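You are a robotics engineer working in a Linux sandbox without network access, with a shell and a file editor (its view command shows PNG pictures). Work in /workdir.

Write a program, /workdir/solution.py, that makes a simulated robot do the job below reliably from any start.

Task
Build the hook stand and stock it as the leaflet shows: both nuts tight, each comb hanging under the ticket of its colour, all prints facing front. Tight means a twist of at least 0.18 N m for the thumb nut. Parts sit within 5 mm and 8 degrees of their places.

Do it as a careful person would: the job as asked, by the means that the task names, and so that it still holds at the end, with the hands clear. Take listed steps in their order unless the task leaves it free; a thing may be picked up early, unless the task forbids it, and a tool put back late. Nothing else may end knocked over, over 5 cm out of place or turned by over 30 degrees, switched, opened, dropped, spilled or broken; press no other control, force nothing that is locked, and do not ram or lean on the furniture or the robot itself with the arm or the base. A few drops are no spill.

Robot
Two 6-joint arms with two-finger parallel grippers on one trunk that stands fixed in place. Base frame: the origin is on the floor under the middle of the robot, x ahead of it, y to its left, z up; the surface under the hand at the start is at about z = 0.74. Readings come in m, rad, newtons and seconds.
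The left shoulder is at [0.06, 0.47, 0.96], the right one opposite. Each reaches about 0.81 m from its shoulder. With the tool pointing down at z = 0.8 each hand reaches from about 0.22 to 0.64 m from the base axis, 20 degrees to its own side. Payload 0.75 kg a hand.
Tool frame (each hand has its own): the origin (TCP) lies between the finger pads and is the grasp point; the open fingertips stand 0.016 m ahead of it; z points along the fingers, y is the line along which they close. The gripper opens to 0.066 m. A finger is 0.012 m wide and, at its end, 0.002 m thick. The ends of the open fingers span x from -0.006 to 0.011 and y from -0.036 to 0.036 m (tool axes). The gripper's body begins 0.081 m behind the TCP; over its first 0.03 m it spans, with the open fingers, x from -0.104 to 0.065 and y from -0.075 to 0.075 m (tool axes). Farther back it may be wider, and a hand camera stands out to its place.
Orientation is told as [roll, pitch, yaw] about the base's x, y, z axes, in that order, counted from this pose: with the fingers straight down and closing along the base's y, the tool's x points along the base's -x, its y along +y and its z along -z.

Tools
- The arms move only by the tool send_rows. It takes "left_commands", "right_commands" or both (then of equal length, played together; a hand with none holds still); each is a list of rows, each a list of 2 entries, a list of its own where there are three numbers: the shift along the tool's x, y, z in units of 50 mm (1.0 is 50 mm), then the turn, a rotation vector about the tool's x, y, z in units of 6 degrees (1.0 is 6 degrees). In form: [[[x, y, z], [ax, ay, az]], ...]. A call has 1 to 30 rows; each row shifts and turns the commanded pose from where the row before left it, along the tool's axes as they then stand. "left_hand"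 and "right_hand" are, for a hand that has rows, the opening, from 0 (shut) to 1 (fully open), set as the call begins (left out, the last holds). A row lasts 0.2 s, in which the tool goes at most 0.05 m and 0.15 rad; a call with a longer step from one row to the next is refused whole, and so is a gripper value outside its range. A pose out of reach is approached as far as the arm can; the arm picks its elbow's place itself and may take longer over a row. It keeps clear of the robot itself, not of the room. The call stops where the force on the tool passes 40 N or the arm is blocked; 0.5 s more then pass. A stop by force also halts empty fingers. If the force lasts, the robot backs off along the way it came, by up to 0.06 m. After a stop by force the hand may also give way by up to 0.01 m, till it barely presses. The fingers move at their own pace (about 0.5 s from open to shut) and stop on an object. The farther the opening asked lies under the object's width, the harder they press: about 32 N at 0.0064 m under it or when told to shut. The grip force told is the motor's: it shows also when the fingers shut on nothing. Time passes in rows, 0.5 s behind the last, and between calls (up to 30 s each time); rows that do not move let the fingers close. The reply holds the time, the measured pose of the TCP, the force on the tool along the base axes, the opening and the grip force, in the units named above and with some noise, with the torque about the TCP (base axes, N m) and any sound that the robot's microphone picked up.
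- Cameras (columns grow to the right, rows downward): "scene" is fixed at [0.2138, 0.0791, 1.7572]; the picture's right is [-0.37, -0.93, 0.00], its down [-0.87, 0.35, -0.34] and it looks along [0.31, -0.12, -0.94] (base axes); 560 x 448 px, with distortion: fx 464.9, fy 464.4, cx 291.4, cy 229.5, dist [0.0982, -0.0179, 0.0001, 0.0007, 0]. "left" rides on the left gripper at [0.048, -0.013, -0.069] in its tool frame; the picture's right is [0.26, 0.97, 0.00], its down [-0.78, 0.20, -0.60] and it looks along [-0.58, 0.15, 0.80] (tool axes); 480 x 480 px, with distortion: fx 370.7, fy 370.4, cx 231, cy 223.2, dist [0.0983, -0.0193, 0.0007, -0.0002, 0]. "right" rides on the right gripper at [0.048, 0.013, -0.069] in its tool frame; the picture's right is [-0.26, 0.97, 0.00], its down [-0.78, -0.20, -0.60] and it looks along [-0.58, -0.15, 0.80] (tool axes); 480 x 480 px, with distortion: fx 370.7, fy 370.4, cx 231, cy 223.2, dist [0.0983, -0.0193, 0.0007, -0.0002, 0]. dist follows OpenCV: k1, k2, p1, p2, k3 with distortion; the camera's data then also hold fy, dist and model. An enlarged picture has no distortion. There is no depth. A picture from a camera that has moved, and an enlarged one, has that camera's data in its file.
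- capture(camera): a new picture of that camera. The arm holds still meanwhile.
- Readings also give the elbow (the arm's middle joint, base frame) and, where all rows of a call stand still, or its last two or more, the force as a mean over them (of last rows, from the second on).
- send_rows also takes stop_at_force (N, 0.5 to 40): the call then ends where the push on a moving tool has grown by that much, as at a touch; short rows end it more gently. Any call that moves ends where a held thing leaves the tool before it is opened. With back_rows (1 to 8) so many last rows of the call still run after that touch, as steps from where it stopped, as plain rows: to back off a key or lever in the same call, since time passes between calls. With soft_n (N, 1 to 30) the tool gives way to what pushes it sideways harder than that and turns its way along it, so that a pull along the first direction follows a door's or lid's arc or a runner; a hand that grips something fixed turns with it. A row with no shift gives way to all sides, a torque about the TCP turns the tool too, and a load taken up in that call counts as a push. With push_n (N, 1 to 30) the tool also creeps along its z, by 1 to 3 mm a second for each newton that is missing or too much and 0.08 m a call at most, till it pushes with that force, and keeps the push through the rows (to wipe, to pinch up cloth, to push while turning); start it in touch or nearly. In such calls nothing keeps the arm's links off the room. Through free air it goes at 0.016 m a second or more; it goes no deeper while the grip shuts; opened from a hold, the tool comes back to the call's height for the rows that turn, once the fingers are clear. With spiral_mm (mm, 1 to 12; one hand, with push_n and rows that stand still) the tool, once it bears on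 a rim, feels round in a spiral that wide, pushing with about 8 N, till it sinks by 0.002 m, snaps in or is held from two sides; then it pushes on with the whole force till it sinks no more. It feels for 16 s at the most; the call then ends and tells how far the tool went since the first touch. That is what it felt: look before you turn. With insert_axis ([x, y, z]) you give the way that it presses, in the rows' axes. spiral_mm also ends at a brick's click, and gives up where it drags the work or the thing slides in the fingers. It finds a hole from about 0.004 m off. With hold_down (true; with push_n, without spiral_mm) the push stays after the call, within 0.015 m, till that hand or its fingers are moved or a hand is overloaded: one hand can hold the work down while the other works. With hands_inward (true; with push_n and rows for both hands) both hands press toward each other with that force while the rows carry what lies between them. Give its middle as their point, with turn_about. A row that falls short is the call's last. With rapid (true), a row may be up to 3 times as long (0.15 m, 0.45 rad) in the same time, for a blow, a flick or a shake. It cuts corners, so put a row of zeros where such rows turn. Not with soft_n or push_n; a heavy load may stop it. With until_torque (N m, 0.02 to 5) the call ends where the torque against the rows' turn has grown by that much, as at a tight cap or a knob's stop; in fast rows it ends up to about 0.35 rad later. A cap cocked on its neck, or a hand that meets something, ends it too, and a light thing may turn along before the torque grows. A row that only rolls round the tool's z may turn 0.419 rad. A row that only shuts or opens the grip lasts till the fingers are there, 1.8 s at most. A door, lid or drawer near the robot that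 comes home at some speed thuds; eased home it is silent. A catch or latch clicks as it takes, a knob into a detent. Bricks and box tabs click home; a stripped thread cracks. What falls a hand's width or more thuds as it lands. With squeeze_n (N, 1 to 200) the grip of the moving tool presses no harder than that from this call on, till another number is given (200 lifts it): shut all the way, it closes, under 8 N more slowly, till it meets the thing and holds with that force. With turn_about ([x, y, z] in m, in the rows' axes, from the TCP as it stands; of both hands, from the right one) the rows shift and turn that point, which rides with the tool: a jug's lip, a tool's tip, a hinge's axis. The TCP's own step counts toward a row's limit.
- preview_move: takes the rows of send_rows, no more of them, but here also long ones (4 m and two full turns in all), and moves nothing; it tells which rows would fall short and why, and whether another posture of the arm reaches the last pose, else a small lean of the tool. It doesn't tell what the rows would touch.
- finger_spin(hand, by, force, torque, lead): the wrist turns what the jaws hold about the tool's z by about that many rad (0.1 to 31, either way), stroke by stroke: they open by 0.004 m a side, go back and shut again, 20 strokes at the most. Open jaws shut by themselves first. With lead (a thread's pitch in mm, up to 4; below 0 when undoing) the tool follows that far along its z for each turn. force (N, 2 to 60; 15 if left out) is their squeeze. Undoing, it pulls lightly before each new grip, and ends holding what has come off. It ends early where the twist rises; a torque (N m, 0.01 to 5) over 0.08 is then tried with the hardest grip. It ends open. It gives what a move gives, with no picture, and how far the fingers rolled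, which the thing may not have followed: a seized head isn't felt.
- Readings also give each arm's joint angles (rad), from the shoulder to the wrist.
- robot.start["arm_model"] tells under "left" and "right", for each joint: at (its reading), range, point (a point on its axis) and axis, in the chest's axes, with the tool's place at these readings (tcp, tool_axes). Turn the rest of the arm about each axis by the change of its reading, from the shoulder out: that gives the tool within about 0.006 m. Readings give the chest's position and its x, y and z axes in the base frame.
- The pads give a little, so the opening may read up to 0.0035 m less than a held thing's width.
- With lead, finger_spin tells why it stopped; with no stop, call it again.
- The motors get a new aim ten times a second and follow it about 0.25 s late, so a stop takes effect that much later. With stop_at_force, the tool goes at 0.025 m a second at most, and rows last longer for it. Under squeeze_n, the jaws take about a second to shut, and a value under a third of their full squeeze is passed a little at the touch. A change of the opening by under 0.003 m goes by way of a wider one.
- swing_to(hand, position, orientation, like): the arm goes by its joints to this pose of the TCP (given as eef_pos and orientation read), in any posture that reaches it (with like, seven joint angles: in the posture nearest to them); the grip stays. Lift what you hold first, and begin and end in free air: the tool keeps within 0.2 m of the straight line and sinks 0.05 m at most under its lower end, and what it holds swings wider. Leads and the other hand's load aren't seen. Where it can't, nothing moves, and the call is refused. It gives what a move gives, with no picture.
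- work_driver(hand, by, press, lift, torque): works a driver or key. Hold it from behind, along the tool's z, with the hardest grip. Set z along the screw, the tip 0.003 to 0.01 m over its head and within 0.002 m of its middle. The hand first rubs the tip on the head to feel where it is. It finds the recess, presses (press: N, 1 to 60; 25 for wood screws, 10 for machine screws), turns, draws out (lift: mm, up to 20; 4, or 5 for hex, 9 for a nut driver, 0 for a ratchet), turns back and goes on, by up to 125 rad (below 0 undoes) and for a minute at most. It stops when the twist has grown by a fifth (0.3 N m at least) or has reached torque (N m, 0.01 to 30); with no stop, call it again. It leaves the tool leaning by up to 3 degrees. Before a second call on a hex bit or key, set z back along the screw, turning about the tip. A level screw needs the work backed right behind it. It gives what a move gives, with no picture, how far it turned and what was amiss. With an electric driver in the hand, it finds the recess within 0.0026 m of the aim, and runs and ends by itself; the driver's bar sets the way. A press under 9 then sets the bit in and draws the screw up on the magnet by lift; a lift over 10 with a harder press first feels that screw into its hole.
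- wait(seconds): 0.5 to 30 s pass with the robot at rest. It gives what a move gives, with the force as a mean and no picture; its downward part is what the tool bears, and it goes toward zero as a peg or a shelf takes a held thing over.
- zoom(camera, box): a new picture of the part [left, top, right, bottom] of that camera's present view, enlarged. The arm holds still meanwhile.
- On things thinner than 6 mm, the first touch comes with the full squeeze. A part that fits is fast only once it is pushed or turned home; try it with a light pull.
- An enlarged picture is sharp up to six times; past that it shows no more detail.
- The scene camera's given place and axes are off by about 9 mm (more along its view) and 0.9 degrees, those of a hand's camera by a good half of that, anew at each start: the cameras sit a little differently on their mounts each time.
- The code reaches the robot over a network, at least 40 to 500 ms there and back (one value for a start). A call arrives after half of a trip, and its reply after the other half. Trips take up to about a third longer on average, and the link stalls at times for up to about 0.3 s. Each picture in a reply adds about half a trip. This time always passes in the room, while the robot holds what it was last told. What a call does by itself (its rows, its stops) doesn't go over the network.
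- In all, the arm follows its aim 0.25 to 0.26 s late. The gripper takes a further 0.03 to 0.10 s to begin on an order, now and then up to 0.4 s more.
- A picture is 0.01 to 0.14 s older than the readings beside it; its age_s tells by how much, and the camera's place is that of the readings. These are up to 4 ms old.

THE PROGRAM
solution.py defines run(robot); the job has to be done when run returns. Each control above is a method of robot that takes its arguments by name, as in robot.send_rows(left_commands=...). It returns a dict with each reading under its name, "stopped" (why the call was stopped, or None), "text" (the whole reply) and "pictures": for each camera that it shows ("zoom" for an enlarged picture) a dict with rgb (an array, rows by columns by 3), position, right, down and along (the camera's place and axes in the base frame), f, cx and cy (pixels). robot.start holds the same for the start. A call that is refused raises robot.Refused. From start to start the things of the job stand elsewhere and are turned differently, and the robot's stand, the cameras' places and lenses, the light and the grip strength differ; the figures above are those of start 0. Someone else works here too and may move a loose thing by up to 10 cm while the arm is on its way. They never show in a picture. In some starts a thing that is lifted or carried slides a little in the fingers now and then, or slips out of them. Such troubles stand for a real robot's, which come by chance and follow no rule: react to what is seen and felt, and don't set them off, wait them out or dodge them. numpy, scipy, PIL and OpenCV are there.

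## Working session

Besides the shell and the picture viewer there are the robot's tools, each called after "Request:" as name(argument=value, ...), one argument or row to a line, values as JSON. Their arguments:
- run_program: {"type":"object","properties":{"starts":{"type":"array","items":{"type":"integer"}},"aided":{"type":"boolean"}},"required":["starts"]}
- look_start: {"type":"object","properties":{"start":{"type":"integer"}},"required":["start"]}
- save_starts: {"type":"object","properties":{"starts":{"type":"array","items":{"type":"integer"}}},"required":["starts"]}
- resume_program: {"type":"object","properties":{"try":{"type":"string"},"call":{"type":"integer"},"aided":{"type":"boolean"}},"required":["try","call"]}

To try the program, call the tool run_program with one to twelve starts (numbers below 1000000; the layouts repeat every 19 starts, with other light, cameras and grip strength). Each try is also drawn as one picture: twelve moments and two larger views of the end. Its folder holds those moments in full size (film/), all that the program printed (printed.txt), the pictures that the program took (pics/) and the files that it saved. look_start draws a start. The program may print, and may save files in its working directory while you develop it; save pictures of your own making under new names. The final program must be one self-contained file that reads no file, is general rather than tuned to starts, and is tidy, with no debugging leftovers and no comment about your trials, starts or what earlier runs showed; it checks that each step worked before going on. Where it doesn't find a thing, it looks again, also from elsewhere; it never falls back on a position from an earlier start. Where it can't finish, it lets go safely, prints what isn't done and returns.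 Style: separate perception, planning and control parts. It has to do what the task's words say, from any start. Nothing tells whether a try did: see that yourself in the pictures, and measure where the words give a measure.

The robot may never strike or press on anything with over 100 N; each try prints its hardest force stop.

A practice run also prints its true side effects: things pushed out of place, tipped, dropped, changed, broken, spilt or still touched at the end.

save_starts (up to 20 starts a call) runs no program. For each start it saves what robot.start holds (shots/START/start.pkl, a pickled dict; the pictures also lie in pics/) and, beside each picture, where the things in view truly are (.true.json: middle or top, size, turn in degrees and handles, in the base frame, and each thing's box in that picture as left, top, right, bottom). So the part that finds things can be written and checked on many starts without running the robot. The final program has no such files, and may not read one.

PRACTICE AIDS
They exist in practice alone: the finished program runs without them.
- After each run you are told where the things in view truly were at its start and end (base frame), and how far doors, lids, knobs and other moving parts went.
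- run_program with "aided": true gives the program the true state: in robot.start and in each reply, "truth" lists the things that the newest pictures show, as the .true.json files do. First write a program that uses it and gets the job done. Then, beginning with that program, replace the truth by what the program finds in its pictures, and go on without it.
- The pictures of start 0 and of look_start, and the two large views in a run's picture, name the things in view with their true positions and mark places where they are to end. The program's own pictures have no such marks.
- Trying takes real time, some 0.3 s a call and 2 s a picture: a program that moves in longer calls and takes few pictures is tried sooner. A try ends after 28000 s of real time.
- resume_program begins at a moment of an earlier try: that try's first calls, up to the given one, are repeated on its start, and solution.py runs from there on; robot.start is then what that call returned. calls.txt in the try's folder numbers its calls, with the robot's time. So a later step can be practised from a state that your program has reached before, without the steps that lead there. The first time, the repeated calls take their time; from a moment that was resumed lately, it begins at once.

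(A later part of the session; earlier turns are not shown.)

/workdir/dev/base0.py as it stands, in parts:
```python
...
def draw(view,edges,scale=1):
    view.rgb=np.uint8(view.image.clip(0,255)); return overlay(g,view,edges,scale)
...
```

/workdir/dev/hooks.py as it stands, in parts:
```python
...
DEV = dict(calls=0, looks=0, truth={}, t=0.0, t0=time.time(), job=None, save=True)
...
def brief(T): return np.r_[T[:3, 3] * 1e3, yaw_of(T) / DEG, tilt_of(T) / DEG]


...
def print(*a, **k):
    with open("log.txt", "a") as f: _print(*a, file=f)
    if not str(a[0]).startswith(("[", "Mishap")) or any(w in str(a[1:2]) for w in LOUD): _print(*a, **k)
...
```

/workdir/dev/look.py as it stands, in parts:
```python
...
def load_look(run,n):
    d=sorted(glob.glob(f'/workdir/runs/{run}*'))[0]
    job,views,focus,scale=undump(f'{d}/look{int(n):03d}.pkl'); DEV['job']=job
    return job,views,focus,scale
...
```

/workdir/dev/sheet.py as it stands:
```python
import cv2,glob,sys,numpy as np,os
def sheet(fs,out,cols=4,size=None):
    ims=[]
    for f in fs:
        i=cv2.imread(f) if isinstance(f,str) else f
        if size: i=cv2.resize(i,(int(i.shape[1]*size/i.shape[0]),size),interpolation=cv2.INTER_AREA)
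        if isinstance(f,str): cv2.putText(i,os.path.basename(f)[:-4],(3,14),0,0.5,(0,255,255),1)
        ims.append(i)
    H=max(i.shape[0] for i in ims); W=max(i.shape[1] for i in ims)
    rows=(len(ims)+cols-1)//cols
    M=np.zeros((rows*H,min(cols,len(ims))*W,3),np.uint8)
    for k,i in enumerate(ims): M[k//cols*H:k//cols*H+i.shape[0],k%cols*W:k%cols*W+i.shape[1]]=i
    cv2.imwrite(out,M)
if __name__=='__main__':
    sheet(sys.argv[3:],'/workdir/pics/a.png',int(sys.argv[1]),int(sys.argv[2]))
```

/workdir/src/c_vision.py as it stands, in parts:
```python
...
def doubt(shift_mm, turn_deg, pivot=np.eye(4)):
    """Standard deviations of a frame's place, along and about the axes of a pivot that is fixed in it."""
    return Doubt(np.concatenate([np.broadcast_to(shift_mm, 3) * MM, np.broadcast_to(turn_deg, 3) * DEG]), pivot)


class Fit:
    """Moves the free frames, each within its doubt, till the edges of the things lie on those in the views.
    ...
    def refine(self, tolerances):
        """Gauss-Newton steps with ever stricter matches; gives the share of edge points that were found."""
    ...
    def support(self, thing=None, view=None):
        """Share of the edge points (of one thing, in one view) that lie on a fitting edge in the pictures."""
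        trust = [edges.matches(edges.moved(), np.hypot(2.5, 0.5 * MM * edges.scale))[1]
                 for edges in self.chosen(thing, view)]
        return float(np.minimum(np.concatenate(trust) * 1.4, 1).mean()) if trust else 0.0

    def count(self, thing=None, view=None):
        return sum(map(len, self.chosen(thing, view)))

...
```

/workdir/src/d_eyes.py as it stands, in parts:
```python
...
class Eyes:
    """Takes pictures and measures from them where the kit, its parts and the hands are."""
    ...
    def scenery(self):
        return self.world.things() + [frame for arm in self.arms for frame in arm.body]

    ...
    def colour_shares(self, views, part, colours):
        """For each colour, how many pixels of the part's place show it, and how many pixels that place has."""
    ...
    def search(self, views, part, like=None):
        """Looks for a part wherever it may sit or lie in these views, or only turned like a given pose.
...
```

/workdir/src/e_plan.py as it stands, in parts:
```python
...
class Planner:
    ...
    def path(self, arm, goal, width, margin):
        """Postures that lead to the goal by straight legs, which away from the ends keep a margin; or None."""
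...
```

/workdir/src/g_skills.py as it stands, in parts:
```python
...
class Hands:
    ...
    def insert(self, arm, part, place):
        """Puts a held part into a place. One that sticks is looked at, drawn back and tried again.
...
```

```bash
cd /workdir && cat src/c_vision.py
```

```text
# ======================================================================================
# Perception: fitting the shapes' edges to pictures
# ======================================================================================

def camera_pose(picture):
    return trued(pose(picture["position"], np.column_stack([picture["right"], picture["down"], picture["along"]])))


class View:
    """One picture, with the frame of the camera that took it (x right, y down, z along)."""

    def __init__(self, picture, camera):
        self.camera = camera
        self.image = cv2.GaussianBlur(picture["rgb"].astype(np.float32), (0, 0), 0.8)
        self.focal = np.array([picture["f"], picture.get("fy", picture["f"])])
        self.centre = np.array([picture["cx"], picture["cy"]])
        self.radial = np.asarray(picture.get("dist", np.zeros(5)))[:2]
        self.size = np.array(self.image.shape[1::-1])
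        self.field = self.flats(np.array([[6.0, 6.0], self.size - 7.0]))

    def stretch(self, flat):
        r2 = np.minimum((flat ** 2).sum(-1, keepdims=True), 3.0)
        return 1 + self.radial[0] * r2 + self.radial[1] * r2 ** 2

    def pixels(self, flat):
        return flat * self.stretch(flat) * self.focal + self.centre

    def flats(self, pixels):
        flat = bent = (np.asarray(pixels, float) - self.centre) / self.focal
        for _ in range(4):
            flat = bent / self.stretch(flat)
        return flat

    def project(self, points):
        seen = apply(inv(self.camera.world), points)
        return self.pixels(seen[..., :2] / np.maximum(seen[..., 2:], 1e-3))

    def on_level(self, pixels, height):
        """Where the rays through these pixels meet a level plane."""
        T, flat = self.camera.world, self.flats(pixels)
        rays = flat @ T[:3, :2].T + T[:3, 2]
        return T[:3, 3] + rays * (height - T[2, 3]) / rays[..., 2:]

    def inside(self, pixels, margin=0.0):
        return ((pixels >= margin) & (pixels <= self.size - 1 - margin)).all(-1)

    def shows(self, points, margin=0.0):
        return (apply(inv(self.camera.world), points)[..., 2] > 0.02) & self.inside(self.project(points), margin)

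    def sample(self, pixels):
        grid = np.ascontiguousarray(pixels, np.float32)
        return cv2.remap(self.image, grid, None, cv2.INTER_LINEAR, borderMode=cv2.BORDER_REPLICATE)


class Caster:
    """Tells, for rays of one camera, how far they get and which colour they should meet."""

    def __init__(self, camera_pose, things):
        to_camera = inv(camera_pose)
        planes, colours, hulls = [], [], []
        for thing in things:
            T, shape = to_camera @ thing.world, thing.shape
            normals = shape.planes[..., :3] @ T[:3, :3].T
            planes.append(np.concatenate([normals, (shape.planes[..., 3] - normals @ T[:3, 3])[..., None]], -1))
            colours.append(shape.colours)
            hulls.append(apply(T, shape.hulls))
        self.planes = np.concatenate(planes).astype(np.float32)
        rise = self.planes[..., :3] @ to_camera[:3, 2]
        self.colours = np.concatenate(colours) * (0.58 + 0.42 * np.clip(rise, -0.4, 1))[..., None]
        hulls = np.concatenate(hulls)
        flat = hulls[..., :2] / np.maximum(hulls[..., 2:], 1e-4)
        self.low, self.high = flat.min(1), flat.max(1)
        self.low[(hulls[..., 2] < 1e-3).any(1)], self.high[(hulls[..., 2] < 1e-3).any(1)] = -9, 9
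        self.low[(hulls[..., 2] < 1e-3).all(1)] = 99

    def cast(self, flat):
        depth, colour = np.full(len(flat), 9.0), np.tile(ROOM_GREY, (len(flat), 1))
        if not len(flat):
            return depth, colour
        near = np.nonzero((self.low < flat.max(0)).all(1) & (self.high > flat.min(0)).all(1))[0]
        low, high, x, y = self.low[near], self.high[near], flat[:, :1], flat[:, 1:]
        ray, solid = np.nonzero((x > low[:, 0]) & (x < high[:, 0]) & (y > low[:, 1]) & (y < high[:, 1]))
        solid = near[solid]
        planes, aim = self.planes[solid], flat[ray].astype(np.float32)
        slope = planes[..., 0] * aim[:, :1] + planes[..., 1] * aim[:, 1:] + planes[..., 2]
        slope[slope == 0] = 1e-9
        reach = -planes[..., 3] / slope
        entries = np.where(slope < 0, reach, -np.inf)
        face, entry = entries.argmax(1), entries.max(1)
        hit = np.nonzero((entry < np.where(slope > 0, reach, np.inf).min(1)) & (entry > 2 * MM))[0]
        hit = hit[np.argsort(-entry[hit])]
        depth[ray[hit]], colour[ray[hit]] = entry[hit], self.colours[solid[hit], face[hit]]
        return depth, colour


class Edges:
    """Points along the edges of one thing that should show in one view, and what the picture has near them."""
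    CANDIDATES = 4

    def __init__(self, view, thing, caster, spacing, limit):
        self.view, self.thing = view, thing
        shape, T = thing.shape, inv(view.camera.world) @ thing.world
        edge, fraction = self.spread(view, shape, T, spacing)
        start, end = shape.corners[shape.ends[edge, 0]], shape.corners[shape.ends[edge, 1]]
        points = start + (end - start) * fraction[:, None]
        seen = apply(T, points)
        ahead = seen + unit(end - start) @ T[:3, :3].T * 1e-4
        flat = seen[:, :2] / seen[:, 2:]
        along = unit(view.pixels(ahead[:, :2] / ahead[:, 2:]) - view.pixels(flat))
        across = along[:, ::-1] * [1, -1]
        step = across * 1.3 / view.focal
        depth, colour = caster.cast(np.vstack([flat - step, flat + step, flat - step / 20, flat + step / 20]))
        depth, colour = depth.reshape(4, -1), colour.reshape(4, -1, 3)
        painted = shape.paint[edge].any(1)
        colour[0, painted] = shape.paint[edge[painted]]
        contrast = (colour[1] - colour[0]) / (colour[1] + colour[0] + 30).mean(1, keepdims=True)
        strength = np.linalg.norm(contrast, axis=1)
        sharp = painted | (np.abs(colour[3] - colour[2]).max(1) > 3)
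        clear = (depth[2:].max(0) > seen[:, 2] - 0.4 * MM) & (depth[:2].min(0) > seen[:, 2] - 8 * MM)
        keep = np.nonzero(clear & sharp & (strength > 0.07))[0]
        if len(keep) > limit:
            keep = keep[np.linspace(0, len(keep) - 1, limit).astype(int)]
        self.edge, self.fraction, self.points = edge[keep], fraction[keep], points[keep]
        self.pixels, self.across, self.along = view.pixels(flat[keep]), across[keep], along[keep]
        self.contrast, self.strength = unit(contrast[keep]), strength[keep]
        self.scale = view.focal[0] / seen[keep, 2]
        repeats = np.minimum(np.bincount(self.edge, minlength=1)[self.edge], 12)
        self.variance = 0.5 ** 2 + repeats * (0.07 * MM * self.scale) ** 2
        self.reach = self.response = self.offsets = self.weights = None

    @staticmethod
    def spread(view, shape, T, spacing):
        """Even steps in the picture along the edges that face the camera."""
        ends = apply(T, shape.corners)[shape.ends]
        facing = np.einsum("efk,ek->ef", shape.normals @ T[:3, :3].T, ends[:, 0]) < 0
        edge = np.nonzero(np.where(shape.outline_only, facing[:, 0] != facing[:, 1], facing.any(1)))[0]
        start, run = ends[edge, 0], ends[edge, 1] - ends[edge, 0]
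        (left, top), (right, bottom) = view.field
        walls = np.array([[1, 0, -left], [-1, 0, right], [0, 1, -top], [0, -1, bottom], [0, 0, 1]])
        offset, slope = start @ walls.T - [0, 0, 0, 0, 0.02], run @ walls.T + 1e-12
        first = np.maximum(np.where(slope > 0, -offset / slope, 0).max(1), 0)
        last = np.minimum(np.where(slope < 0, -offset / slope, 1).min(1), 1)
        shown = last > first
        edge, start, run, first, last = edge[shown], start[shown], run[shown], first[shown], last[shown]
        a, b = start + run * first[:, None], start + run * last[:, None]
        length = np.linalg.norm(a[:, :2] / a[:, 2:] - b[:, :2] / b[:, 2:], axis=1) * view.focal[0]
        count = np.where(length > 2.5, np.maximum(length // spacing, 1), 0).astype(int)
        which = np.repeat(np.arange(len(edge)), count)
        share = (np.arange(len(which)) - np.repeat(np.cumsum(count) - count, count) + 0.5) / count[which]
        share = share * a[which, 2] / (share * a[which, 2] + (1 - share) * b[which, 2])
        return edge[which], first[which] + share * (last - first)[which]

    def __len__(self):
        return len(self.points)

    def scan(self, reach):
        """How much the picture looks like the expected edge, at each pixel across it (0 to 1)."""
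        self.reach = reach = int(np.ceil(reach)) + 1
        steps = np.arange(-reach - 1, reach + 2.0)
        line = self.pixels[:, None] + steps[:, None] * self.across[:, None]
        profile = sum(self.view.sample(line + k * self.along[:, None]) for k in (-1.5, 0, 1.5)) / 3
        change = profile[:, 2:] - profile[:, :-2]
        match = np.einsum("nsk,nk->ns", change, self.contrast)
        agreement = np.maximum(match, 0) / (np.linalg.norm(change, axis=2) + 1e-3)
        rise = np.maximum(match, 0) * self.view.inside(line[:, 1:-1], 1)
        level = (profile[:, 2:] + profile[:, :-2]).mean(2) + 30
        relative = rise * agreement / level / np.minimum(0.05 + 0.25 * self.strength, 0.16)[:, None]
        self.response = relative ** 2 / (relative ** 2 + 0.6)
        before, middle, after = rise[:, :-2], rise[:, 1:-1], rise[:, 2:]
        peaks = np.where((middle > before) & (middle >= after), self.response[:, 1:-1], 0)
        best = np.argsort(-peaks, axis=1)[:, :self.CANDIDATES]
        before, middle, after = (np.take_along_axis(side, best, 1) for side in (before, middle, after))
        self.weights = np.take_along_axis(peaks, best, 1)
        self.offsets = best + 1 - reach + np.clip((after - before) / (4 * middle - 2 * (before + after) + 1e-6), -1, 1)

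    def moved(self):
        """How far across its edge each point lies now from where the picture was scanned."""
        return ((self.view.project(apply(self.thing.world, self.points)) - self.pixels) * self.across).sum(1)

    def gradient(self, frame, pivot):
        """Pixels across the edges for each unit of a twist of this frame, in the axes of its pivot."""
        sign = (frame in self.thing.chain()) - (frame in self.view.camera.chain())
        if not sign:
            return None
        T, points = self.view.camera.world, apply(self.thing.world, self.points)
        seen = (points - T[:3, 3]) @ T[:3, :3]
        flat = seen[:, :2] / seen[:, 2:]
        pull = np.column_stack([self.across, -(self.across * flat).sum(1)]) @ T[:3, :3].T
        pull *= sign * self.view.focal[0] * self.view.stretch(flat) / seen[:, 2:]
        axes = frame.world @ pivot
        return np.hstack([pull @ axes[:3, :3], cross(points - axes[:3, 3], pull) @ axes[:3, :3]])

    def matches(self, moved, tolerance):
        """For each point: the pixels to its likeliest edge in the picture, and the trust in that."""
        errors = self.offsets - moved[:, None]
        trust = self.weights / (1 + (errors / np.reshape(tolerance, (-1, 1))) ** 2) ** 2
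        best = trust.argmax(1)[:, None]
        return np.take_along_axis(errors, best, 1)[:, 0], np.take_along_axis(trust, best, 1)[:, 0]


Doubt = namedtuple("Doubt", "sizes pivot")


def doubt(shift_mm, turn_deg, pivot=np.eye(4)):
    """Standard deviations of a frame's place, along and about the axes of a pivot that is fixed in it."""
    return Doubt(np.concatenate([np.broadcast_to(shift_mm, 3) * MM, np.broadcast_to(turn_deg, 3) * DEG]), pivot)


class Fit:
    """Moves the free frames, each within its doubt, till the edges of the things lie on those in the views.

    Edges whose place in a view hangs on one of the pending frames are left out.
    """

    def __init__(self, views, subjects, scenery, free, pending=(), limit=250):
        self.views, self.subjects, self.scenery, self.limit = views, subjects, scenery, limit
        self.frames, self.pending = list(free), set(pending)
        self.doubts = np.concatenate([unsure.sizes for unsure in free.values()])
        self.pivots = [unsure.pivot for unsure in free.values()]
        self.priors = self.state()
        self.edges, self.normal, self.seen = [], np.eye(len(self.doubts)), {}

    def state(self):
        return [frame.local.copy() for frame in self.frames]

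    def restore(self, state):
        for frame, local in zip(self.frames, state):
            frame.local = local.copy()

    def sample(self):
        self.edges = []
        for view in self.views:
            things = [thing for thing in self.subjects if self.matters(view, thing)]
            if things:
                caster = Caster(view.camera.world, [thing for thing in self.scenery if self.in_sight(view, thing)])
                self.edges += [Edges(view, thing, caster, 6, self.limit) for thing in things]
        self.edges = [edges for edges in self.edges if len(edges) >= 3]
        return bool(self.edges)

    def matters(self, view, thing):
        between = set(thing.chain()) ^ set(view.camera.chain())
        return not between & self.pending and not between.isdisjoint(self.frames) and self.in_sight(view, thing)

    @staticmethod
    def in_sight(view, thing):
        corners = apply(inv(view.camera.world) @ thing.world, thing.shape.bounds)
        low, high = view.field
        flat, depth = corners[:, :2], corners[:, 2:]
        return (depth > 0).any() and (flat > low * depth).any(0).all() and (flat < high * depth).any(0).all()

    def jacobian(self, edges):
        """Pixels across the edges for each standard deviation of each free frame."""
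        result = np.zeros((len(edges), len(self.doubts)))
        for i, (frame, pivot) in enumerate(zip(self.frames, self.pivots)):
            gradient = edges.gradient(frame, pivot)
            if gradient is not None:
                result[:, 6 * i:6 * i + 6] = gradient
        return result * self.doubts

    def step(self, change):
        for frame, pivot, twist in zip(self.frames, self.pivots, (change * self.doubts).reshape(-1, 6)):
            frame.local = trued(frame.local @ pivot @ pose(twist[:3], rot(twist[3:])) @ inv(pivot))

    def drift(self):
        moves = [inv(prior @ pivot) @ frame.local @ pivot
                 for prior, frame, pivot in zip(self.priors, self.frames, self.pivots)]
        return np.concatenate([twist_between(np.eye(4), move) for move in moves]) / self.doubts

    def search(self, keep):
        """The best few changes from a coarse search, two principal directions at a time."""
        jacobian = np.vstack([self.jacobian(edges) for edges in self.edges])
        power, axes = np.linalg.eigh(jacobian.T @ jacobian / len(jacobian))
        sizes, axes = np.sqrt(np.maximum(power[::-1], 1e-12)), axes[:, ::-1]
        reach = int(min(3.0 * np.percentile(np.linalg.norm(jacobian, axis=1), 85) + 4, 200))
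        for edges in self.edges:
            edges.scan(reach)
        thin = slice(None, None, 1 + len(jacobian) // 350)
        response = np.vstack([edges.response for edges in self.edges])[thin].astype(np.float32)
        effect = (jacobian @ axes)[thin].astype(np.float32)
        rows = np.arange(len(response)) * (response.shape[1] + 2)
        beam = np.zeros((1, len(sizes)))
        for first in range(0, 6, 2):
            if sizes[first] < 1.0:
                break
            slack = max(1.2, 0.6 * np.linalg.norm(sizes[first + 2:]), sizes[first] / 12)
            table = cv2.dilate(response, np.ones((1, 2 * int(slack) + 1), np.uint8))
            table = cv2.GaussianBlur(table, (0, 1), slack / 2)
            table = np.pad(table - 0.6 * table.mean(1, keepdims=True), ((0, 0), (1, 1)))
            counts = [int(min(3 * sizes[k] / slack, 30)) for k in (first, first + 1)]
            grid = np.array(list(itertools.product(*(np.linspace(-3, 3, 2 * n + 1) * (n > 0) for n in counts))))
            trials = np.repeat(beam, len(grid), 0)
            trials[:, first:first + 2] = np.tile(grid, (len(beam), 1))
            columns = trials[:, :first + 2].astype(np.float32) @ effect[:, :first + 2].T + reach + 2.5
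            scores = table.ravel()[rows + np.clip(columns, 0, table.shape[1] - 1).astype(np.int32)].mean(1)
            scores -= 0.004 * (trials ** 2).sum(1)
            beam = []
            while len(beam) < keep + 2 and scores.max() > -9:
                beam.append(trials[scores.argmax()])
                scores[np.linalg.norm((trials - beam[-1]) * sizes, axis=1) < 2 * slack] = -99
            beam = np.array(beam)
        return beam[:keep] @ axes.T

    def refine(self, tolerances):
        """Gauss-Newton steps with ever stricter matches; gives the share of edge points that were found."""
        if not self.sample():
            return 0.0
        for edges in self.edges:
            edges.scan(2 * tolerances[0] + 2)
        jacobians = [self.jacobian(edges) for edges in self.edges]
        for tolerance in tolerances:
            self.normal, pull = np.eye(len(self.doubts)), -self.drift()
            for edges, jacobian in zip(self.edges, jacobians):
                errors, trust = edges.matches(edges.moved(), np.hypot(tolerance, 0.2 * MM * edges.scale))
                weighted = jacobian.T * trust / (edges.variance + (tolerance / 3) ** 2)
                self.normal += weighted @ jacobian
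                pull += weighted @ errors
            self.step(np.linalg.solve(self.normal, pull))
        return self.support()

    def solve(self, tries=3):
        """Refines the best changes of the search and keeps the best; hiding edges from view earns nothing."""
        if not self.sample():
            return self
        start, count, results = self.state(), self.count(), []
        for change in self.search(tries):
            self.restore(start)
            self.step(change)
            support = self.refine((5, 4, 3, 2, 1.5)) * min(self.count() / count, 1) ** 0.5
            results.append((support - 0.003 * (self.drift() ** 2).sum(), self.state()))
            if support > 0.75:
                break
        self.restore(max(results, key=lambda result: result[0])[1])
        self.refine((2.5, 1.5, 1.2, 1.0))
        return self

    def chosen(self, thing, view):
        return [edges for edges in self.edges if thing in (None, edges.thing) and view in (None, edges.view)]

    def support(self, thing=None, view=None):
        """Share of the edge points (of one thing, in one view) that lie on a fitting edge in the pictures."""
        trust = [edges.matches(edges.moved(), np.hypot(2.5, 0.5 * MM * edges.scale))[1]
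                 for edges in self.chosen(thing, view)]
        return float(np.minimum(np.concatenate(trust) * 1.4, 1).mean()) if trust else 0.0

    def count(self, thing=None, view=None):
        return sum(map(len, self.chosen(thing, view)))

    def foresee(self):
        """What these views would tell if their edges showed as they should."""
        self.sample()
        information = np.zeros_like(self.normal)
        for edges in self.edges:
            jacobian = self.jacobian(edges)
            information += (jacobian.T * np.minimum(edges.strength, 0.6) / (edges.variance + 1)) @ jacobian
        return information

    def spread(self, thing, other, point):
        """Standard deviations of the place of a point of one thing against another (base axes)."""
        effect = np.zeros((6, len(self.doubts)))
        for i, (frame, pivot) in enumerate(zip(self.frames, self.pivots)):
            T = frame.world @ pivot
            block = np.kron(np.eye(2), T[:3, :3])
            block[:3, 3:] = cross(T[:3, :3].T, apply(thing.world, point) - T[:3, 3]).T
            effect[:, 6 * i:6 * i + 6] = block * ((frame in thing.chain()) - (frame in other.chain()))
        effect *= self.doubts
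        return np.sqrt(np.diag(effect @ np.linalg.solve(self.normal, effect.T)))


def fit_in_turn(views, subjects, scenery, free, order):
    """Finds some of the free frames one after the other, and then fits them all together."""
    together = Fit(views, subjects, scenery, free)
    for i, frame in enumerate(order):
        Fit(views, subjects, scenery, {frame: free[frame]}, order[i + 1:]).solve()
    together.refine((3, 2, 1.5, 1.2, 1.0))
    return together


# ======================================================================================
# Perception: finding a thing by its colour and outline
# ======================================================================================

def tones(rgb):
    """Colours as a complex number whose angle is the hue and whose size is the depth of the colour."""
    red, green, blue = np.moveaxis(np.log(np.asarray(rgb, np.float32) + 12), -1, 0)
    return (red - green) / 2 ** 0.5 + 1j * (red + green - 2 * blue) / 6 ** 0.5


def colour_gain(view, scenery):
    """What the picture's channels must be multiplied by to show the known things in their own colours."""
    grid = np.stack(np.meshgrid(*(np.linspace(3, size - 4, 30) for size in view.size)), -1)
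    _, expected = Caster(view.camera.world, scenery).cast(view.flats(grid.reshape(-1, 2)))
    known = (expected.mean(1) > 70) & (expected != ROOM_GREY).any(1)
    seen = view.sample(grid).reshape(-1, 3)[known] + 1
    return np.median(expected[known] / seen, 0) if known.sum() > 20 else np.ones(3)


def likeness(rgb, colour):
    """From -1 to 1: whether each pixel has this colour rather than another of the kit or the table."""
    seen, own, light = tones(rgb), tones(colour), np.mean(rgb, -1)
    if abs(own) < 0.1:
        return np.clip(np.minimum((0.13 - np.abs(seen)) / 0.04, (light - 140) / 20), -1, 1)
    rival = np.min([np.abs(np.angle(seen / tones(paint))) for paint in PALETTE if paint != colour], 0)
    least = min(0.5 if abs(np.angle(own / tones(WOOD))) < 0.9 else 0.1, 0.6 * abs(own))
    tests = (rival - np.abs(np.angle(seen / own))) / 0.1, (np.abs(seen) - least) / 0.05, (light - 25) / 10
    return np.clip(np.min(tests, 0), -1, 1)


def silhouette(view, placed, corner=(0, 0), size=None, scale=1.0):
    """A mask of where these (shape, pose) pairs lie in a window of the view."""
    mask = np.zeros(tuple(view.size if size is None else size)[::-1], np.uint8)
    to_camera = inv(view.camera.world)
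    for shape, T in placed:
        hulls = apply(to_camera @ T, shape.hulls)
        for hull in hulls[(hulls[..., 2] > 0.02).all(1)]:
            outline = (view.pixels(hull[:, :2] / hull[:, 2:]) * scale - corner).clip(-4000, 4000)
            cv2.fillConvexPoly(mask, cv2.convexHull(np.int32(outline * 16)), 1, shift=4)
    return mask


def template(view, shape, T, corner, half, scale):
    """Where a shape should show its colour in a window of the view; white shows only on the faces that are lit."""
    mask = np.float32(silhouette(view, [(shape, T)], corner, (2 * half, 2 * half), scale))
    if abs(tones(shape.colour)) < 0.1:
        flat = view.flats((np.column_stack([columns, rows]) + corner) / scale)
        depth, colour = Caster(view.camera.world, [Frame("", T, None, shape)]).cast(flat)
        mask[rows, columns] = (depth < 8) & (colour.mean(1) > 0.8 * np.mean(shape.colour))
    return mask


def blobs(view, evidence, shape):
    """The pixels in the middle of the largest patches of evidence that could be this shape."""
    gap = 1 + 2 * int(0.04 * shape.radius * view.focal[0] / (view.camera.world[2, 3] - TABLE_HEIGHT))
    patches = cv2.morphologyEx(np.uint8(cv2.blur(evidence, (3, 3)) > 0.3), cv2.MORPH_CLOSE, np.ones((gap, gap)))
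    _, _, boxes, middles = cv2.connectedComponentsWithStats(patches)
    depths = apply(inv(view.camera.world), view.on_level(middles, TABLE_HEIGHT + 10 * MM))[:, 2]
    shares = boxes[:, 2:4].max(1) * depths / view.focal[0] / shape.radius
    return [middles[k] for k in 1 + np.argsort(-boxes[1:, 4])[:4] if shares[k] > 0.25]


def sightings(view, evidence, shape, lies, ground, count=4):
    """The likeliest poses of a shape that lies on the ground in one of these ways, with their scores."""
    found = []
    for blob in blobs(view, evidence, shape):
        spot = view.on_level(blob, TABLE_HEIGHT + 10 * MM)
        pixels = shape.radius * view.focal[0] / apply(inv(view.camera.world), spot)[2]
        scale = min(1.0, 50 / pixels)
        half, middle = int(pixels * scale * 1.5) + 6, np.round(blob * scale).astype(int)
        small = cv2.resize(evidence, None, fx=scale, fy=scale, interpolation=cv2.INTER_AREA)
        window = np.pad(small, 2 * half + 2)[middle[1] + 2:, middle[0] + 2:][:4 * half, :4 * half] + 0.15
        for lie, yaw in itertools.product(lies, range(0, 360, 4 if shape.radius > 0.1 else 12)):
            T = pose((*spot[:2], ground(spot)), about_z(yaw * DEG)) @ lie
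            mask = template(view, shape, T, middle - half, half, scale)
            _, score, _, best = cv2.minMaxLoc(cv2.matchTemplate(window, mask, cv2.TM_CCORR))
            there = view.on_level(blob + (np.array(best) - half) / scale, spot[2])
            if score > 0.15 * mask.sum() > 0:
                found.append((score ** 2 / mask.sum() / scale ** 2, shifted(T, there - spot)))
    return distinct(found, count, 0.02, 0.3)


def distinct(scored, count, shift, turn):
    """The best few of these scored poses that differ from each other by a shift or a turn."""
    chosen = []
    for _, T in sorted(scored, key=lambda entry: -entry[0]):
        if len(chosen) < count and all(np.greater(gap_between(T, other), (shift, turn)).any() for other in chosen):
            chosen.append(T)
    return chosen
```

```bash
cd /workdir && ls runs/053_start242 runs/053_start242/pics && cat runs/053_start242/log.txt | head -30 && cat dev/look.py dev/pic.py && cat dev/hooks.py
```

```text
runs/053_start242:
calls.txt
film
film.png
log.txt
look001.pkl
look002.pkl
look003.pkl
look004.pkl
pics
printed.txt
solution.py
state0009.pkl

runs/053_start242/pics:
000_left.json
000_left.png
000_right.json
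000_right.png
000_scene.json
000_scene.png
004_scene.json
004_scene.png
005_zoom.json
005_zoom.png
006_zoom.json
006_zoom.png
007_zoom.json
007_zoom.png
008_zoom.json
008_zoom.png
010_zoom.json
010_zoom.png
011_zoom.json
011_zoom.png
[6 6s 11r]  search1 base 0.95 [520.1  89.5 740.  179.    0.1] 2.4s
[6 6s 15r]  search2 bar 0.74 [293.7 101.2 764.  -62.7 178.5] 3.0s
[8 6s 19r]  search3 nut 0.82 [353.5 187.7 740.   69.2   0. ] 0.3s
[9 6s 21r]  search4 nut 0.74 [366.2  57.4 740.   23.1   0. ] 0.1s
[9 6s 21r] CHECKPOINT 9 
SURVEY base y179 t0 d4; bar y-63 t179 d4; nut y69 t0 d0; nut y23 t0 d0
"""python3 dev/look.py RUN N [N...]: redo measurement N and draw it"""
from base0 import *
globals().update({k:v for k,v in dev().items() if k[:2]!='__'})
def load_look(run,n):
    d=sorted(glob.glob(f'/workdir/runs/{run}*'))[0]
    job,views,focus,scale=undump(f'{d}/look{int(n):03d}.pkl'); DEV['job']=job
    return job,views,focus,scale
if __name__=='__main__':
    ims=[]
    for n in sys.argv[2:]:
        job,views,focus,scale=load_look(sys.argv[1],n)
        if scale is None:
            job.eyes.search(views,focus); fit=Fit(views,job.world.things()[1:],job.eyes.scenery(),{v.camera:doubt(1e-3,1e-3) for v in views}); fit.refine((1,))
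        else: fit=job.eyes.measure(views,focus,scale)
        ims+=[draw(v,fit.edges) for v in views]
    sheet(ims,'pics/a.png',min(4,len(ims)) if len(ims)!=6 else 3)
"""python3 dev/pic.py RUN COLS HEIGHT N...: the N-th pictures of a run (as named in log.txt)"""
import sys,glob,os
from sheet import sheet
d=sorted(glob.glob(f'/workdir/runs/{sys.argv[1]}*'))[0]
files=sorted((f for f in glob.glob(d+"/pics/*.png") if "/000_" not in f), key=lambda f:int(os.path.basename(f).split("_")[0]))
sheet([files[int(n)] for n in sys.argv[4:]],'/workdir/pics/a.png',int(sys.argv[2]),int(sys.argv[3]))


# ---------------------------------------------------------------- development only
import pickle, time, io, os, traceback
np.set_printoptions(precision=1, suppress=True, linewidth=220)
U = np.array([1e3, 1e3, 1e3, 57.3, 57.3, 57.3])
DEV = dict(calls=0, looks=0, truth={}, t=0.0, t0=time.time(), job=None, save=True)


class _P(pickle.Pickler):
    def persistent_id(self, o):
        if isinstance(o, type) and globals().get(o.__name__) is o and o.__module__ == Frame.__module__: return ("class", o.__name__)
        if isinstance(o, Shape):
            for k, v in SHAPES.items():
                if v is o: return ("shape", k)
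        if isinstance(o, Spy): return ("robot", 0)
        if o is DEV["job"].mishaps: return ("dict", 1)
        if isinstance(o, np.ndarray) and o.ndim == 3 and o.shape[0] > 300 and o.shape[1] > 300 and o.dtype == np.float32:
            return ("image", DEV.setdefault("images", {}).get(id(o)))
        if o is DEV["job"].planner.grasp_sets: return ("dict", 0)


def dump(name, what):
    with open(name, "wb") as f: _P(f).dump(what)


def undump(name, robot=None):
    class _U(pickle.Unpickler):
        def persistent_load(self, p):
            k, v = p
            if k == "image" and name.startswith("/tmp/dry"): return None
            if k == "image":
                import glob
                files = sorted((f for f in glob.glob(os.path.dirname(name) + "/pics/*.png") if "/000_" not in f), key=lambda f: int(os.path.basename(f).split("_")[0]))
                first = min(int(m.split("_")[0]) for m in [os.path.basename(f) for f in files]) if files else 0
                calls = open(os.path.dirname(name) + "/calls.txt").read().splitlines() if os.path.exists(os.path.dirname(name) + "/calls.txt") else []
                import re
                log = open(os.path.dirname(name) + "/log.txt").read(); c0 = int(re.match(r"\[(\d+)", log).group(1))
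                if c0 > 10 and any(l.split()[0] == str(c0) and l.split()[-1] in ("zoom", "capture") for l in calls): files = files[1:]
                f = v and int(v.split("_")[0]) < len(files) and files[int(v.split("_")[0])]
                if not f or not os.path.exists(f): return None
                return cv2.GaussianBlur(cv2.imread(f)[..., ::-1].astype(np.float32), (0, 0), 0.8)
            return {"class": lambda: globals()[v], "shape": lambda: SHAPES[v], "robot": lambda: robot, "dict": dict}[k]()
    r = _U(open(name, "rb")).load()
    for a in (r[0] if isinstance(r, tuple) else r).arms:
        if "lead" in a.__dict__: del a.__dict__["lead"]; a.sense, a.lag_variance = np.zeros(6), 1e-4
    return r


class Spy:
    Refused = None
    def __init__(self, robot):
        self.robot, self.start, self.Refused = robot, robot.start, robot.Refused
        self.note(robot.start)
    def note(self, r):
        DEV["t"] = r.get("time_s", DEV["t"])
        if r.get("truth"):
            DEV["truth"] = r["truth"]; things = r["truth"]["things"] if isinstance(r["truth"], dict) else r["truth"]
            old = DEV.setdefault("old", [])
            for t in things:
                if "centre" not in t: continue
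                same = [o for o in old if o["name"] == t["name"]]
                d = [np.linalg.norm(np.subtract(o["centre"], t["centre"])) for o in same]
                if d and min(d) < 0.0016: continue
                if d and min(d) < 0.02: old.remove(same[int(np.argmin(d))])
                if DEV["calls"] > DEV.get("first", 0): say("  truth", t["name"], np.array(t["centre"]) * 1e3, t.get("yaw"), t.get("tilt"), f"moved {min(d) * 1e3:.0f}" if d else "")
                old.append(t)
    def __getattr__(self, name):
        def call(**kw):
            r = getattr(self.robot, name)(**kw)
            DEV["calls"] += 1; self.note(r)
            if r.get("pictures"):
                DEV["pics"] = DEV.get("pics", -1) + 1
                DEV["last_pic"] = f"{DEV['pics']:03d}_{next(iter(r['pictures']))}.png"
            if r.get("stopped") and "torque grew" not in r["stopped"]: say("STOPPED", name, r["stopped"])
            for line in r["text"].splitlines():
                if "sound" in line.lower() or "heard" in line.lower() or "microphone" in line.lower(): say("SOUND", line)
            if name in ("finger_spin",) or "push_n" in kw: say(name, {k: v for k, v in kw.items() if "commands" not in k}, "|".join(l for l in r["text"].splitlines() if not l.startswith(("left_", "right_", "chest", "time_s"))))
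            return r
        return call


def say(*a):
    print(f"[{DEV['calls']} {DEV['t']:.0f}s {time.time() - DEV['t0']:.0f}r]", *a, flush=True)


def wrap_(cls, name):
    def deco(f):
        old = getattr(cls, name)
        setattr(cls, name, lambda self, *a, **k: f(old, self, *a, **k))
    return deco


def brief(T): return np.r_[T[:3, 3] * 1e3, yaw_of(T) / DEG, tilt_of(T) / DEG]


@wrap_(Eyes, "take")
def _(old, self, arm, reply):
    v = old(self, arm, reply); v.name = DEV.get("last_pic"); DEV.setdefault("images", {})[id(v.image)] = v.name
    return v


@wrap_(Eyes, "measure")
def _(old, self, views, focus=(), scale=1.0):
    DEV["looks"] += 1; n = DEV["looks"]; t = time.process_time()
    if DEV["save"]: dump(f"look{n:03d}.pkl", (DEV["job"], views, focus, scale))
    frames = [a.hand for a in self.arms] + [p for p in dict.fromkeys([*focus, self.world.base]) if p.parent]
    before = [f.local for f in frames]
    fit = old(self, views, focus, scale); DEV["fit"] = fit
    moves = [f"{f.name} {twist_between(b, f.local) * U}" for f, b in zip(frames, before) if np.abs(b - f.local).max() > 2e-4]
    say(f" look{n} x{scale}", " ".join(f"{getattr(v, 'name', '')[:-4]}:{fit.support(view=v):.2f}/{fit.count(view=v)}" for v in views),
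        "|", " ".join(f"{p.name}:{fit.seen[p]:.2f}/{fit.count(p)}" for p in focus), "|", "; ".join(moves), f"{time.process_time() - t:.1f}s")
    return fit


@wrap_(Eyes, "search")
def _(old, self, views, part, *a):
    t = time.process_time(); DEV["looks"] += 1
    if DEV["save"]: dump(f"look{DEV['looks']:03d}.pkl", (DEV["job"], views, part, None))
    r = old(self, views, part, *a); say(f" search{DEV['looks']}", part.name, round(r, 2), r and brief(part.world), f"{time.process_time() - t:.1f}s"); return r


@wrap_(Hands, "carry")
def _(old, self, m):
    H, P = m.part.world @ m.grasp, m.place.pose() @ m.grasp
    say("CARRY", m.part.name, m.arm.side, f"cost {m.cost:.2f} width {m.width * 1e3:.0f} open {np.array(m.openings) * 1e3} from", brief(m.part.world), "to", brief(m.place.pose()),
        "depth", round(m.place.depth * 1e3), "z", H[:3, 2] * 10, P[:3, 2] * 10, "xz", H[2, 0].round(1), f"strain {m.arm.strain(H):.2f} {m.arm.strain(P):.2f}")
    old(self, m)
    say(" done; misfit", np.array(m.place.misfit(m.part)) * [1e3, 57.3], m.part.seated)


@wrap_(Arm, "step_to")
def _(old, self, T, point=PINCH, *a):
    r = old(self, T, point, *a); p = self.held; place = DEV.get("place")
    extra = f"s {place.progress(p) * 1e3:.1f} off {Hands.offsets(p, place).ravel() * 1e3}" if p and place and p.kind != "base" else ""
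    say("   step err", (apply(self.hand.world, point) - apply(T, point)) * 1e3, f"{gap_between(T, self.hand.world)[1] / DEG:.1f}d", "lag", self.lag * 1e3, "F", np.array(self.reply[self.side + "_ft_force"]), extra)
    return r


@wrap_(Arm, "roll")
def _(old, self, goal, *a, **k):
    j = self.joints[5]; r = old(self, goal, *a, **k); say(f"  roll {j:.2f} -> {self.joints[5]:.2f} of {goal:.2f}", k, r, self.reply[self.side + "_wrist_torque"][2]); return r


@wrap_(Arm, "set_width")
def _(old, self, w, **k):
    old(self, w, **k); say(f"  width {w * 1e3:.1f} -> {self.width * 1e3:.1f} force {self.reply[self.side + '_gripper_force']}")


for _n in ("insert", "set_down"):
    @wrap_(Hands, _n)
    def _(old, self, arm, part, place):
        DEV["place"] = place; return old(self, arm, part, place)


@wrap_(Hands, "watch")
def _(old, self, arm, part, place, *a):
    old(self, arm, part, place, *a)
    say(f"  watch: s {place.progress(part) * 1e3:.1f} off", self.offsets(part, place).ravel() * 1e3, f"turn {place.misfit(part)[1] / DEG:.1f}", "spread", DEV["fit"].spread(part, place.parent, part.tips[0]) * U * 10)


for _n in ("path", "lookout", "route"):
    @wrap_(Planner, _n)
    def _(old, self, *a, _n=_n, **k):
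        t = time.process_time(); r = old(self, *a, **k); t = time.process_time() - t
        if _n == "path": say("  path", a[0].side, r and len(r), a[3], f"{t:.1f}s")
        if _n == "lookout": say("  lookout", r is not None and (r @ a[0].camera.local)[:3, 3] * 1e3 - a[2].pose()[:3, 3] * 1e3, f"{t:.1f}s")
        if _n == "route": say(" route", a[0].name, r and round(r.cost, 2), f"{t:.1f}s")
        return r


def checkpoint(tag=""):
    dump(f"state{DEV['calls']:04d}.pkl", DEV["job"]); say("CHECKPOINT", DEV["calls"], tag)


def begin(robot, state=None):
    spy = Spy(robot)
    if state:
        DEV["job"] = job = undump(state, spy); DEV["calls"] = DEV["first"] = int(state[-8:-4])
        if not hasattr(job, "surveyed"):
            job.__dict__.update(move=None, doubted=set(), in_a_row=0, surveyed=True, uncalibrated=[], inspected=False)
            job.planner.failed = []
            for a in job.arms: a.dock = a.opening = None
            for p in job.world.parts: p.seated = bool(p.place and p.place.depth and p.parent is not job.world.table)
        job.mishaps = Trouble, robot.Refused
        job.__dict__.setdefault("looked", True); job.__dict__.setdefault("loaded_slides", 0); job.__dict__.setdefault("tidyings", 0)
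    else:
        DEV["job"] = job = Job(spy)
    return job


@wrap_(Job, "note")
def _(old, self, m):
    say("TROUBLE", repr(m), [f"{f.name}:{f.lineno}" for f in traceback.extract_tb(m.__traceback__) if f.name not in ("_", "<lambda>")][-4:])
    DEV["troubles"] = DEV.get("troubles", 0) + 1
    old(self, m)
    if DEV["troubles"] > DEV.get("most", 99) or self.in_a_row >= DEV.get("row", 99): raise Halt()


class Halt(Exception): pass


@wrap_(Eyes, "absent")
def _(old, self, views, part):
    r = old(self, views, part)
    if r: say("  absent", part.name)
    return r


_steer = steer
def steer(aims):
    r = _steer(aims)
    say("   steer", *[f"{a.side[0]} off {twist_between(a.hand.world, T)[[0, 1, 2, 5]] * U[[0, 1, 2, 5]]} F {np.array(a.reply[a.side + '_ft_force'])} w {a.width * 1e3:.0f}" for a, T in aims.items()])
    return r


@wrap_(Hands, "slide")
def _(old, self, moves, way):
    say("SLIDE", brief(way[0]), "to", brief(way[-1]), [(m.arm.side, np.round(apply(m.grasp, PINCH) * 1e3).tolist(), m.grasp[:3, 2].round(1).tolist()) for m in moves])
    old(self, moves, way); say(" slid to", brief(self.world.base.world))


_print = print
def print(*a, **k):
    with open("log.txt", "a") as f: _print(*a, file=f)
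    if not str(a[0]).startswith(("[", "Mishap")) or any(w in str(a[1:2]) for w in LOUD): _print(*a, **k)
LOUD = ("SOUND", "TROUBLE")


def verdict(job):
    """true places on the stand, from zooms (aided runs)"""
    w, e, seen, base = job.world, job.eyes, [], None
    if not w.base.parent: return
    for y in (150, 102, 34, -34, -102, -150):
        for z in (170, 30):
            DEV["truth"] = None; n, DEV["first"] = DEV.get("first", 0), 1e9
            e.zooms(None, [apply(w.base.world, np.array([20 if z > 50 else -50, y, z]) * MM)], 0.1) if z > 50 or y == 34 else 0; DEV["first"] = n
            t = DEV["truth"] or []
            for t in t["things"] if isinstance(t, dict) else t:
                if "centre" in t and not any(o["name"] == t["name"] and np.linalg.norm(np.subtract(o["centre"], t["centre"])) < 0.006 for o in seen): seen.append(t)
    base = next((t for t in seen if t["name"] == "hook stand base"), None)
    if not base: return
    R, rows = about_z(-(base["yaw"] + 90) * DEG), {}
    for t in seen:
        p = R @ (np.subtract(t["centre"], base["centre"]) * 1e3) + [0, 0, 22]
        if t is not base: rows.setdefault(t["name"].split()[-1], []).append((-p[1], f"{t['name'][0] if t['name'].split()[-1] in ('comb', 'ticket') else ''}{p[0]:.0f},{p[1]:.0f},{p[2]:.0f} y{(t['yaw'] - base['yaw'] + 90) % 360 - 90:.0f} t{t['tilt']}"))
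    print("TRUE base", base["centre"], base["yaw"], " | ".join(k + ": " + "; ".join(r for _, r in sorted(v)) for k, v in rows.items()))
Place.enough = 3 * MM
Planner.daring = False
```

```bash
cd /workdir && rm -f pics/a.png && cd dev && python3 look.py 053_start242 2 && cd ..
```

```text
[0 0s 3r]  search1 bar 0.74 [293.73 101.2  764.04 -62.74 178.55] 2.9s
```

View /workdir/pics/a.png

```text
The path /workdir/pics/a.png does not exist. Please provide a valid path.
```

```bash
cd /workdir && rm -f pics/a.png && python3 dev/look.py 053_start242 2; ls pics/a.png
```

```text
[0 0s 3r]  search1 bar 0.74 [293.73 101.2  764.04 -62.74 178.55] 2.8s
pics/a.png
```

View /workdir/pics/a.png

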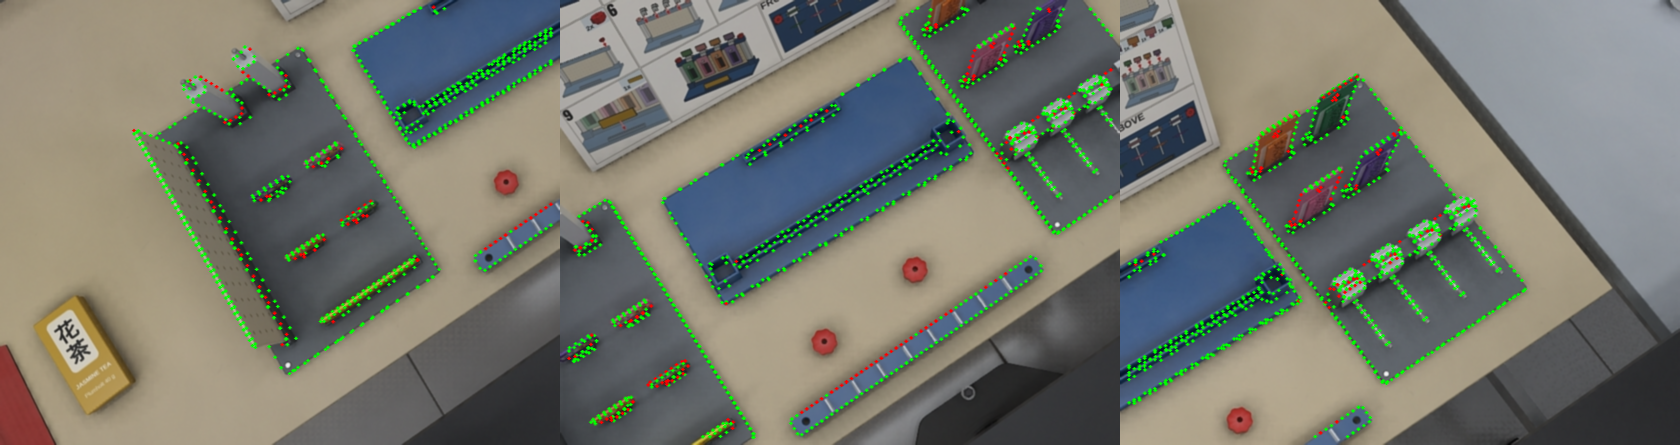

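```bash
cd /workdir && cat > /tmp/t1.py <<'E'
import sys; sys.path.insert(0,'/workdir/dev')
from look import *
for run in sys.argv[1:]:
    job,views,part,scale=load_look(run,2); DEV['save']=False
    old=Eyes.likelihood; ims=[]
    def lk(self,views,part):
        b=brief(part.world); r=old(self,views,part)
        fit=Fit(views,[part],self.scenery(),{part:doubt(1e-3,1e-3)}); fit.refine((1,))
        print(b,'->',brief(part.world),round(r,2),round(fit.support(),2),fit.count(), self.colour_shares(views,part,[part.shape.colour]))
        ims.append(draw(views[1],fit.edges)); return r
    Eyes.likelihood=lk
    job.eyes.search(views,part); Eyes.likelihood=old
    if run==sys.argv[1]: sheet(ims[:2],'/workdir/pics/a.png',2, 900)
E
rm -f pics/a.png; python3 /tmp/t1.py 053_start242 053_start261 053_start280 053_start305; cat dev/sheet.py; grep -h "search2 bar" runs/05[0-3]*/log.txt | awk '{print $6}' | tr '\n' ' '
```

```text
[477.49  90.38 889.07 179.     0.08] -> [ 465.21   90.23  888.61 -176.5     4.54] 0.0 0.13 390 (array([736]), 813)
[291.55  94.01 740.     0.     0.  ] -> [293.93 100.77 740.03   0.81   0.01] 0.63 0.63 266 (array([717]), 744)
[265.95  79.1  740.   168.     0.  ] -> [266.16  68.14 740.   168.23   0.  ] 0.0 0.14 219 (array([260]), 576)
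[294.42 100.24 740.     0.     0.  ] -> [293.95 100.78 740.03   0.79   0.01] 0.63 0.63 266 (array([713]), 744)
[281.18 279.28 740.     8.     0.  ] -> [283.52 271.84 740.     4.91   0.  ] 0.0 0.22 253 (array([263]), 514)
[286.66  96.85 740.     4.     0.  ] -> [293.96 100.78 740.03   0.81   0.01] 0.63 0.63 266 (array([715]), 742)
[260.14  91.42 740.    16.     0.  ] -> [260.85  96.05 740.    14.18   0.  ] 0.0 0.13 199 (array([258]), 724)
[ 291.55   94.01  763.   -179.14  180.  ] -> [291.4  101.26 763.22 -13.04 178.17] 0.0 0.32 150 (array([691]), 811)
[281.46  94.01 749.9    0.    90.  ] -> [281.48 101.23 750.71  -0.24  91.83] 0.0 0.36 150 (array([676]), 818)
[301.63  94.01 749.9  180.    90.  ] -> [ 301.39  101.58  750.2  -177.77   88.39] 0.0 0.35 163 (array([683]), 803)
[284.33 100.24 749.9    0.    90.  ] -> [281.17 101.16 752.29   0.58  92.23] 0.41 0.31 150 (array([684]), 820)
[ 294.42  100.24  763.   -179.14  180.  ] -> [291.58 101.38 763.38  -2.74 175.74] 0.0 0.35 150 (array([666]), 826)
[304.51 100.24 749.9  180.    90.  ] -> [ 300.17  101.48  750.41 -178.91   82.36] 0.46 0.39 252 (array([642]), 823)
[ 296.72   97.56  749.9  -176.     90.  ] -> [ 300.5   101.71  748.87 -177.03   84.12] 0.0 0.32 181 (array([664]), 838)
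[276.9   99.53 763.   180.   180.  ] -> [293.73 101.2  764.04 -62.74 178.55] 0.74 0.74 152 (array([741]), 801)
[266.91  98.13 749.9    8.    90.  ] -> [283.39 101.22 751.95   0.38  93.13] 0.73 0.73 152 (array([742]), 823)
[0 0s 3r]  search1 bar 0.74 [293.73 101.2  764.04 -62.74 178.55] 3.1s
[454.02  95.5  889.17 177.44   0.23] -> [453.23  93.52 889.12 177.37   0.12] 0.0 0.0 396 (array([753]), 820)
[272.06 108.61 740.     0.     0.  ] -> [270.1  111.46 740.05  -0.69   0.09] 0.81 0.81 461 (array([734]), 807)
[287.21  61.71 740.     8.     0.  ] -> [269.64  76.52 739.99  -0.69   0.08] 0.65 0.64 464 (array([644]), 809)
[271.07 113.64 740.     0.     0.  ] -> [270.1  111.46 740.05  -0.69   0.09] 0.81 0.81 461 (array([734]), 807)
[913.83 136.73 740.   164.     0.  ] -> [913.83 136.73 740.   164.     0.  ] 0.0 0.0 0 (array([0]), 0)
[284.43 159.84 740.   172.     0.  ] -> [270.5  146.91 740.   179.31   0.08] 0.63 0.63 470 (array([622]), 803)
[0 0s 4r]  search2 bar 0.81 [270.1  111.46 740.05  -0.69   0.09] 1.2s
[441.6   72.32 889.1  177.04   0.21] -> [441.28  70.25 889.24 179.93   4.7 ] 0.0 0.05 447 (array([712]), 804)
[260.19  77.5  740.     0.     0.  ] -> [257.96  88.58 740.02  -1.09   0.01] 0.87 0.87 268 (array([757]), 777)
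[236.44  78.9  740.   168.     0.  ] -> [244.79  90.07 740.   171.04   0.  ] 0.0 0.28 250 (array([325]), 743)
[258.26  89.09 740.     0.     0.  ] -> [257.96  88.59 740.02  -1.09   0.01] 0.87 0.87 268 (array([757]), 777)
[256.12 202.12 740.     4.     0.  ] -> [259.87 192.24 740.01  -1.06   0.  ] 0.52 0.52 266 (array([348]), 529)
[229.56  81.53 740.    12.     0.  ] -> [231.43  86.29 740.     9.86   0.01] 0.0 0.2 221 (array([281]), 782)
[0 0s 6r]  search3 bar 0.87 [257.96  88.59 740.02  -1.09   0.01] 1.1s
[ 485.25 -122.05  889.05   -0.69    0.07] -> [ 477.96 -126.2   888.86   -0.95    3.05] 0.0 0.22 421 (array([120]), 825)
[ 338.3  -101.33  740.     -0.      0.  ] -> [337.29 -96.28 740.04   0.73   0.  ] 0.77 0.77 418 (array([792]), 827)
[ 323.53 -185.23  740.    172.      0.  ] -> [ 338.55 -199.15  739.99 -179.32    0.  ] 0.49 0.49 381 (array([595]), 735)
[340.16 -95.31 740.    -0.     0.  ] -> [337.29 -96.28 740.04   0.73   0.  ] 0.77 0.77 418 (array([792]), 827)
[ -16.88 -144.9   740.    168.      0.  ] -> [ -16.88 -144.9   740.    168.      0.  ] 0.0 0.0 0 (array([0]), 0)
[325.36 -48.75 740.     8.     0.  ] -> [336.81 -60.77 740.02   0.77   0.  ] 0.57 0.57 416 (array([674]), 806)
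[0 0s 6r]  search4 bar 0.77 [337.29 -96.28 740.04   0.73   0.  ] 0.9s
import cv2,glob,sys,numpy as np,os
def sheet(fs,out,cols=4,size=None):
    ims=[]
    for f in fs:
        i=cv2.imread(f) if isinstance(f,str) else f
        if size: i=cv2.resize(i,(int(i.shape[1]*size/i.shape[0]),size),interpolation=cv2.INTER_AREA)
        if isinstance(f,str): cv2.putText(i,os.path.basename(f)[:-4],(3,14),0,0.5,(0,255,255),1)
        ims.append(i)
    H=max(i.shape[0] for i in ims); W=max(i.shape[1] for i in ims)
    rows=(len(ims)+cols-1)//cols
    M=np.zeros((rows*H,min(cols,len(ims))*W,3),np.uint8)
    for k,i in enumerate(ims): M[k//cols*H:k//cols*H+i.shape[0],k%cols*W:k%cols*W+i.shape[1]]=i
    cv2.imwrite(out,M)
if __name__=='__main__':
    sheet(sys.argv[3:],'/workdir/pics/a.png',int(sys.argv[1]),int(sys.argv[2]))
0.92 0.92 0.94 0.89 0.92 0.9 0.91 0.93 0.84 0.94 0.73 0.89 0.74 0.81 0.87 0.85 0.77 0.89 0.88 0.94 0.87 0.84 0.94 0.83 
```

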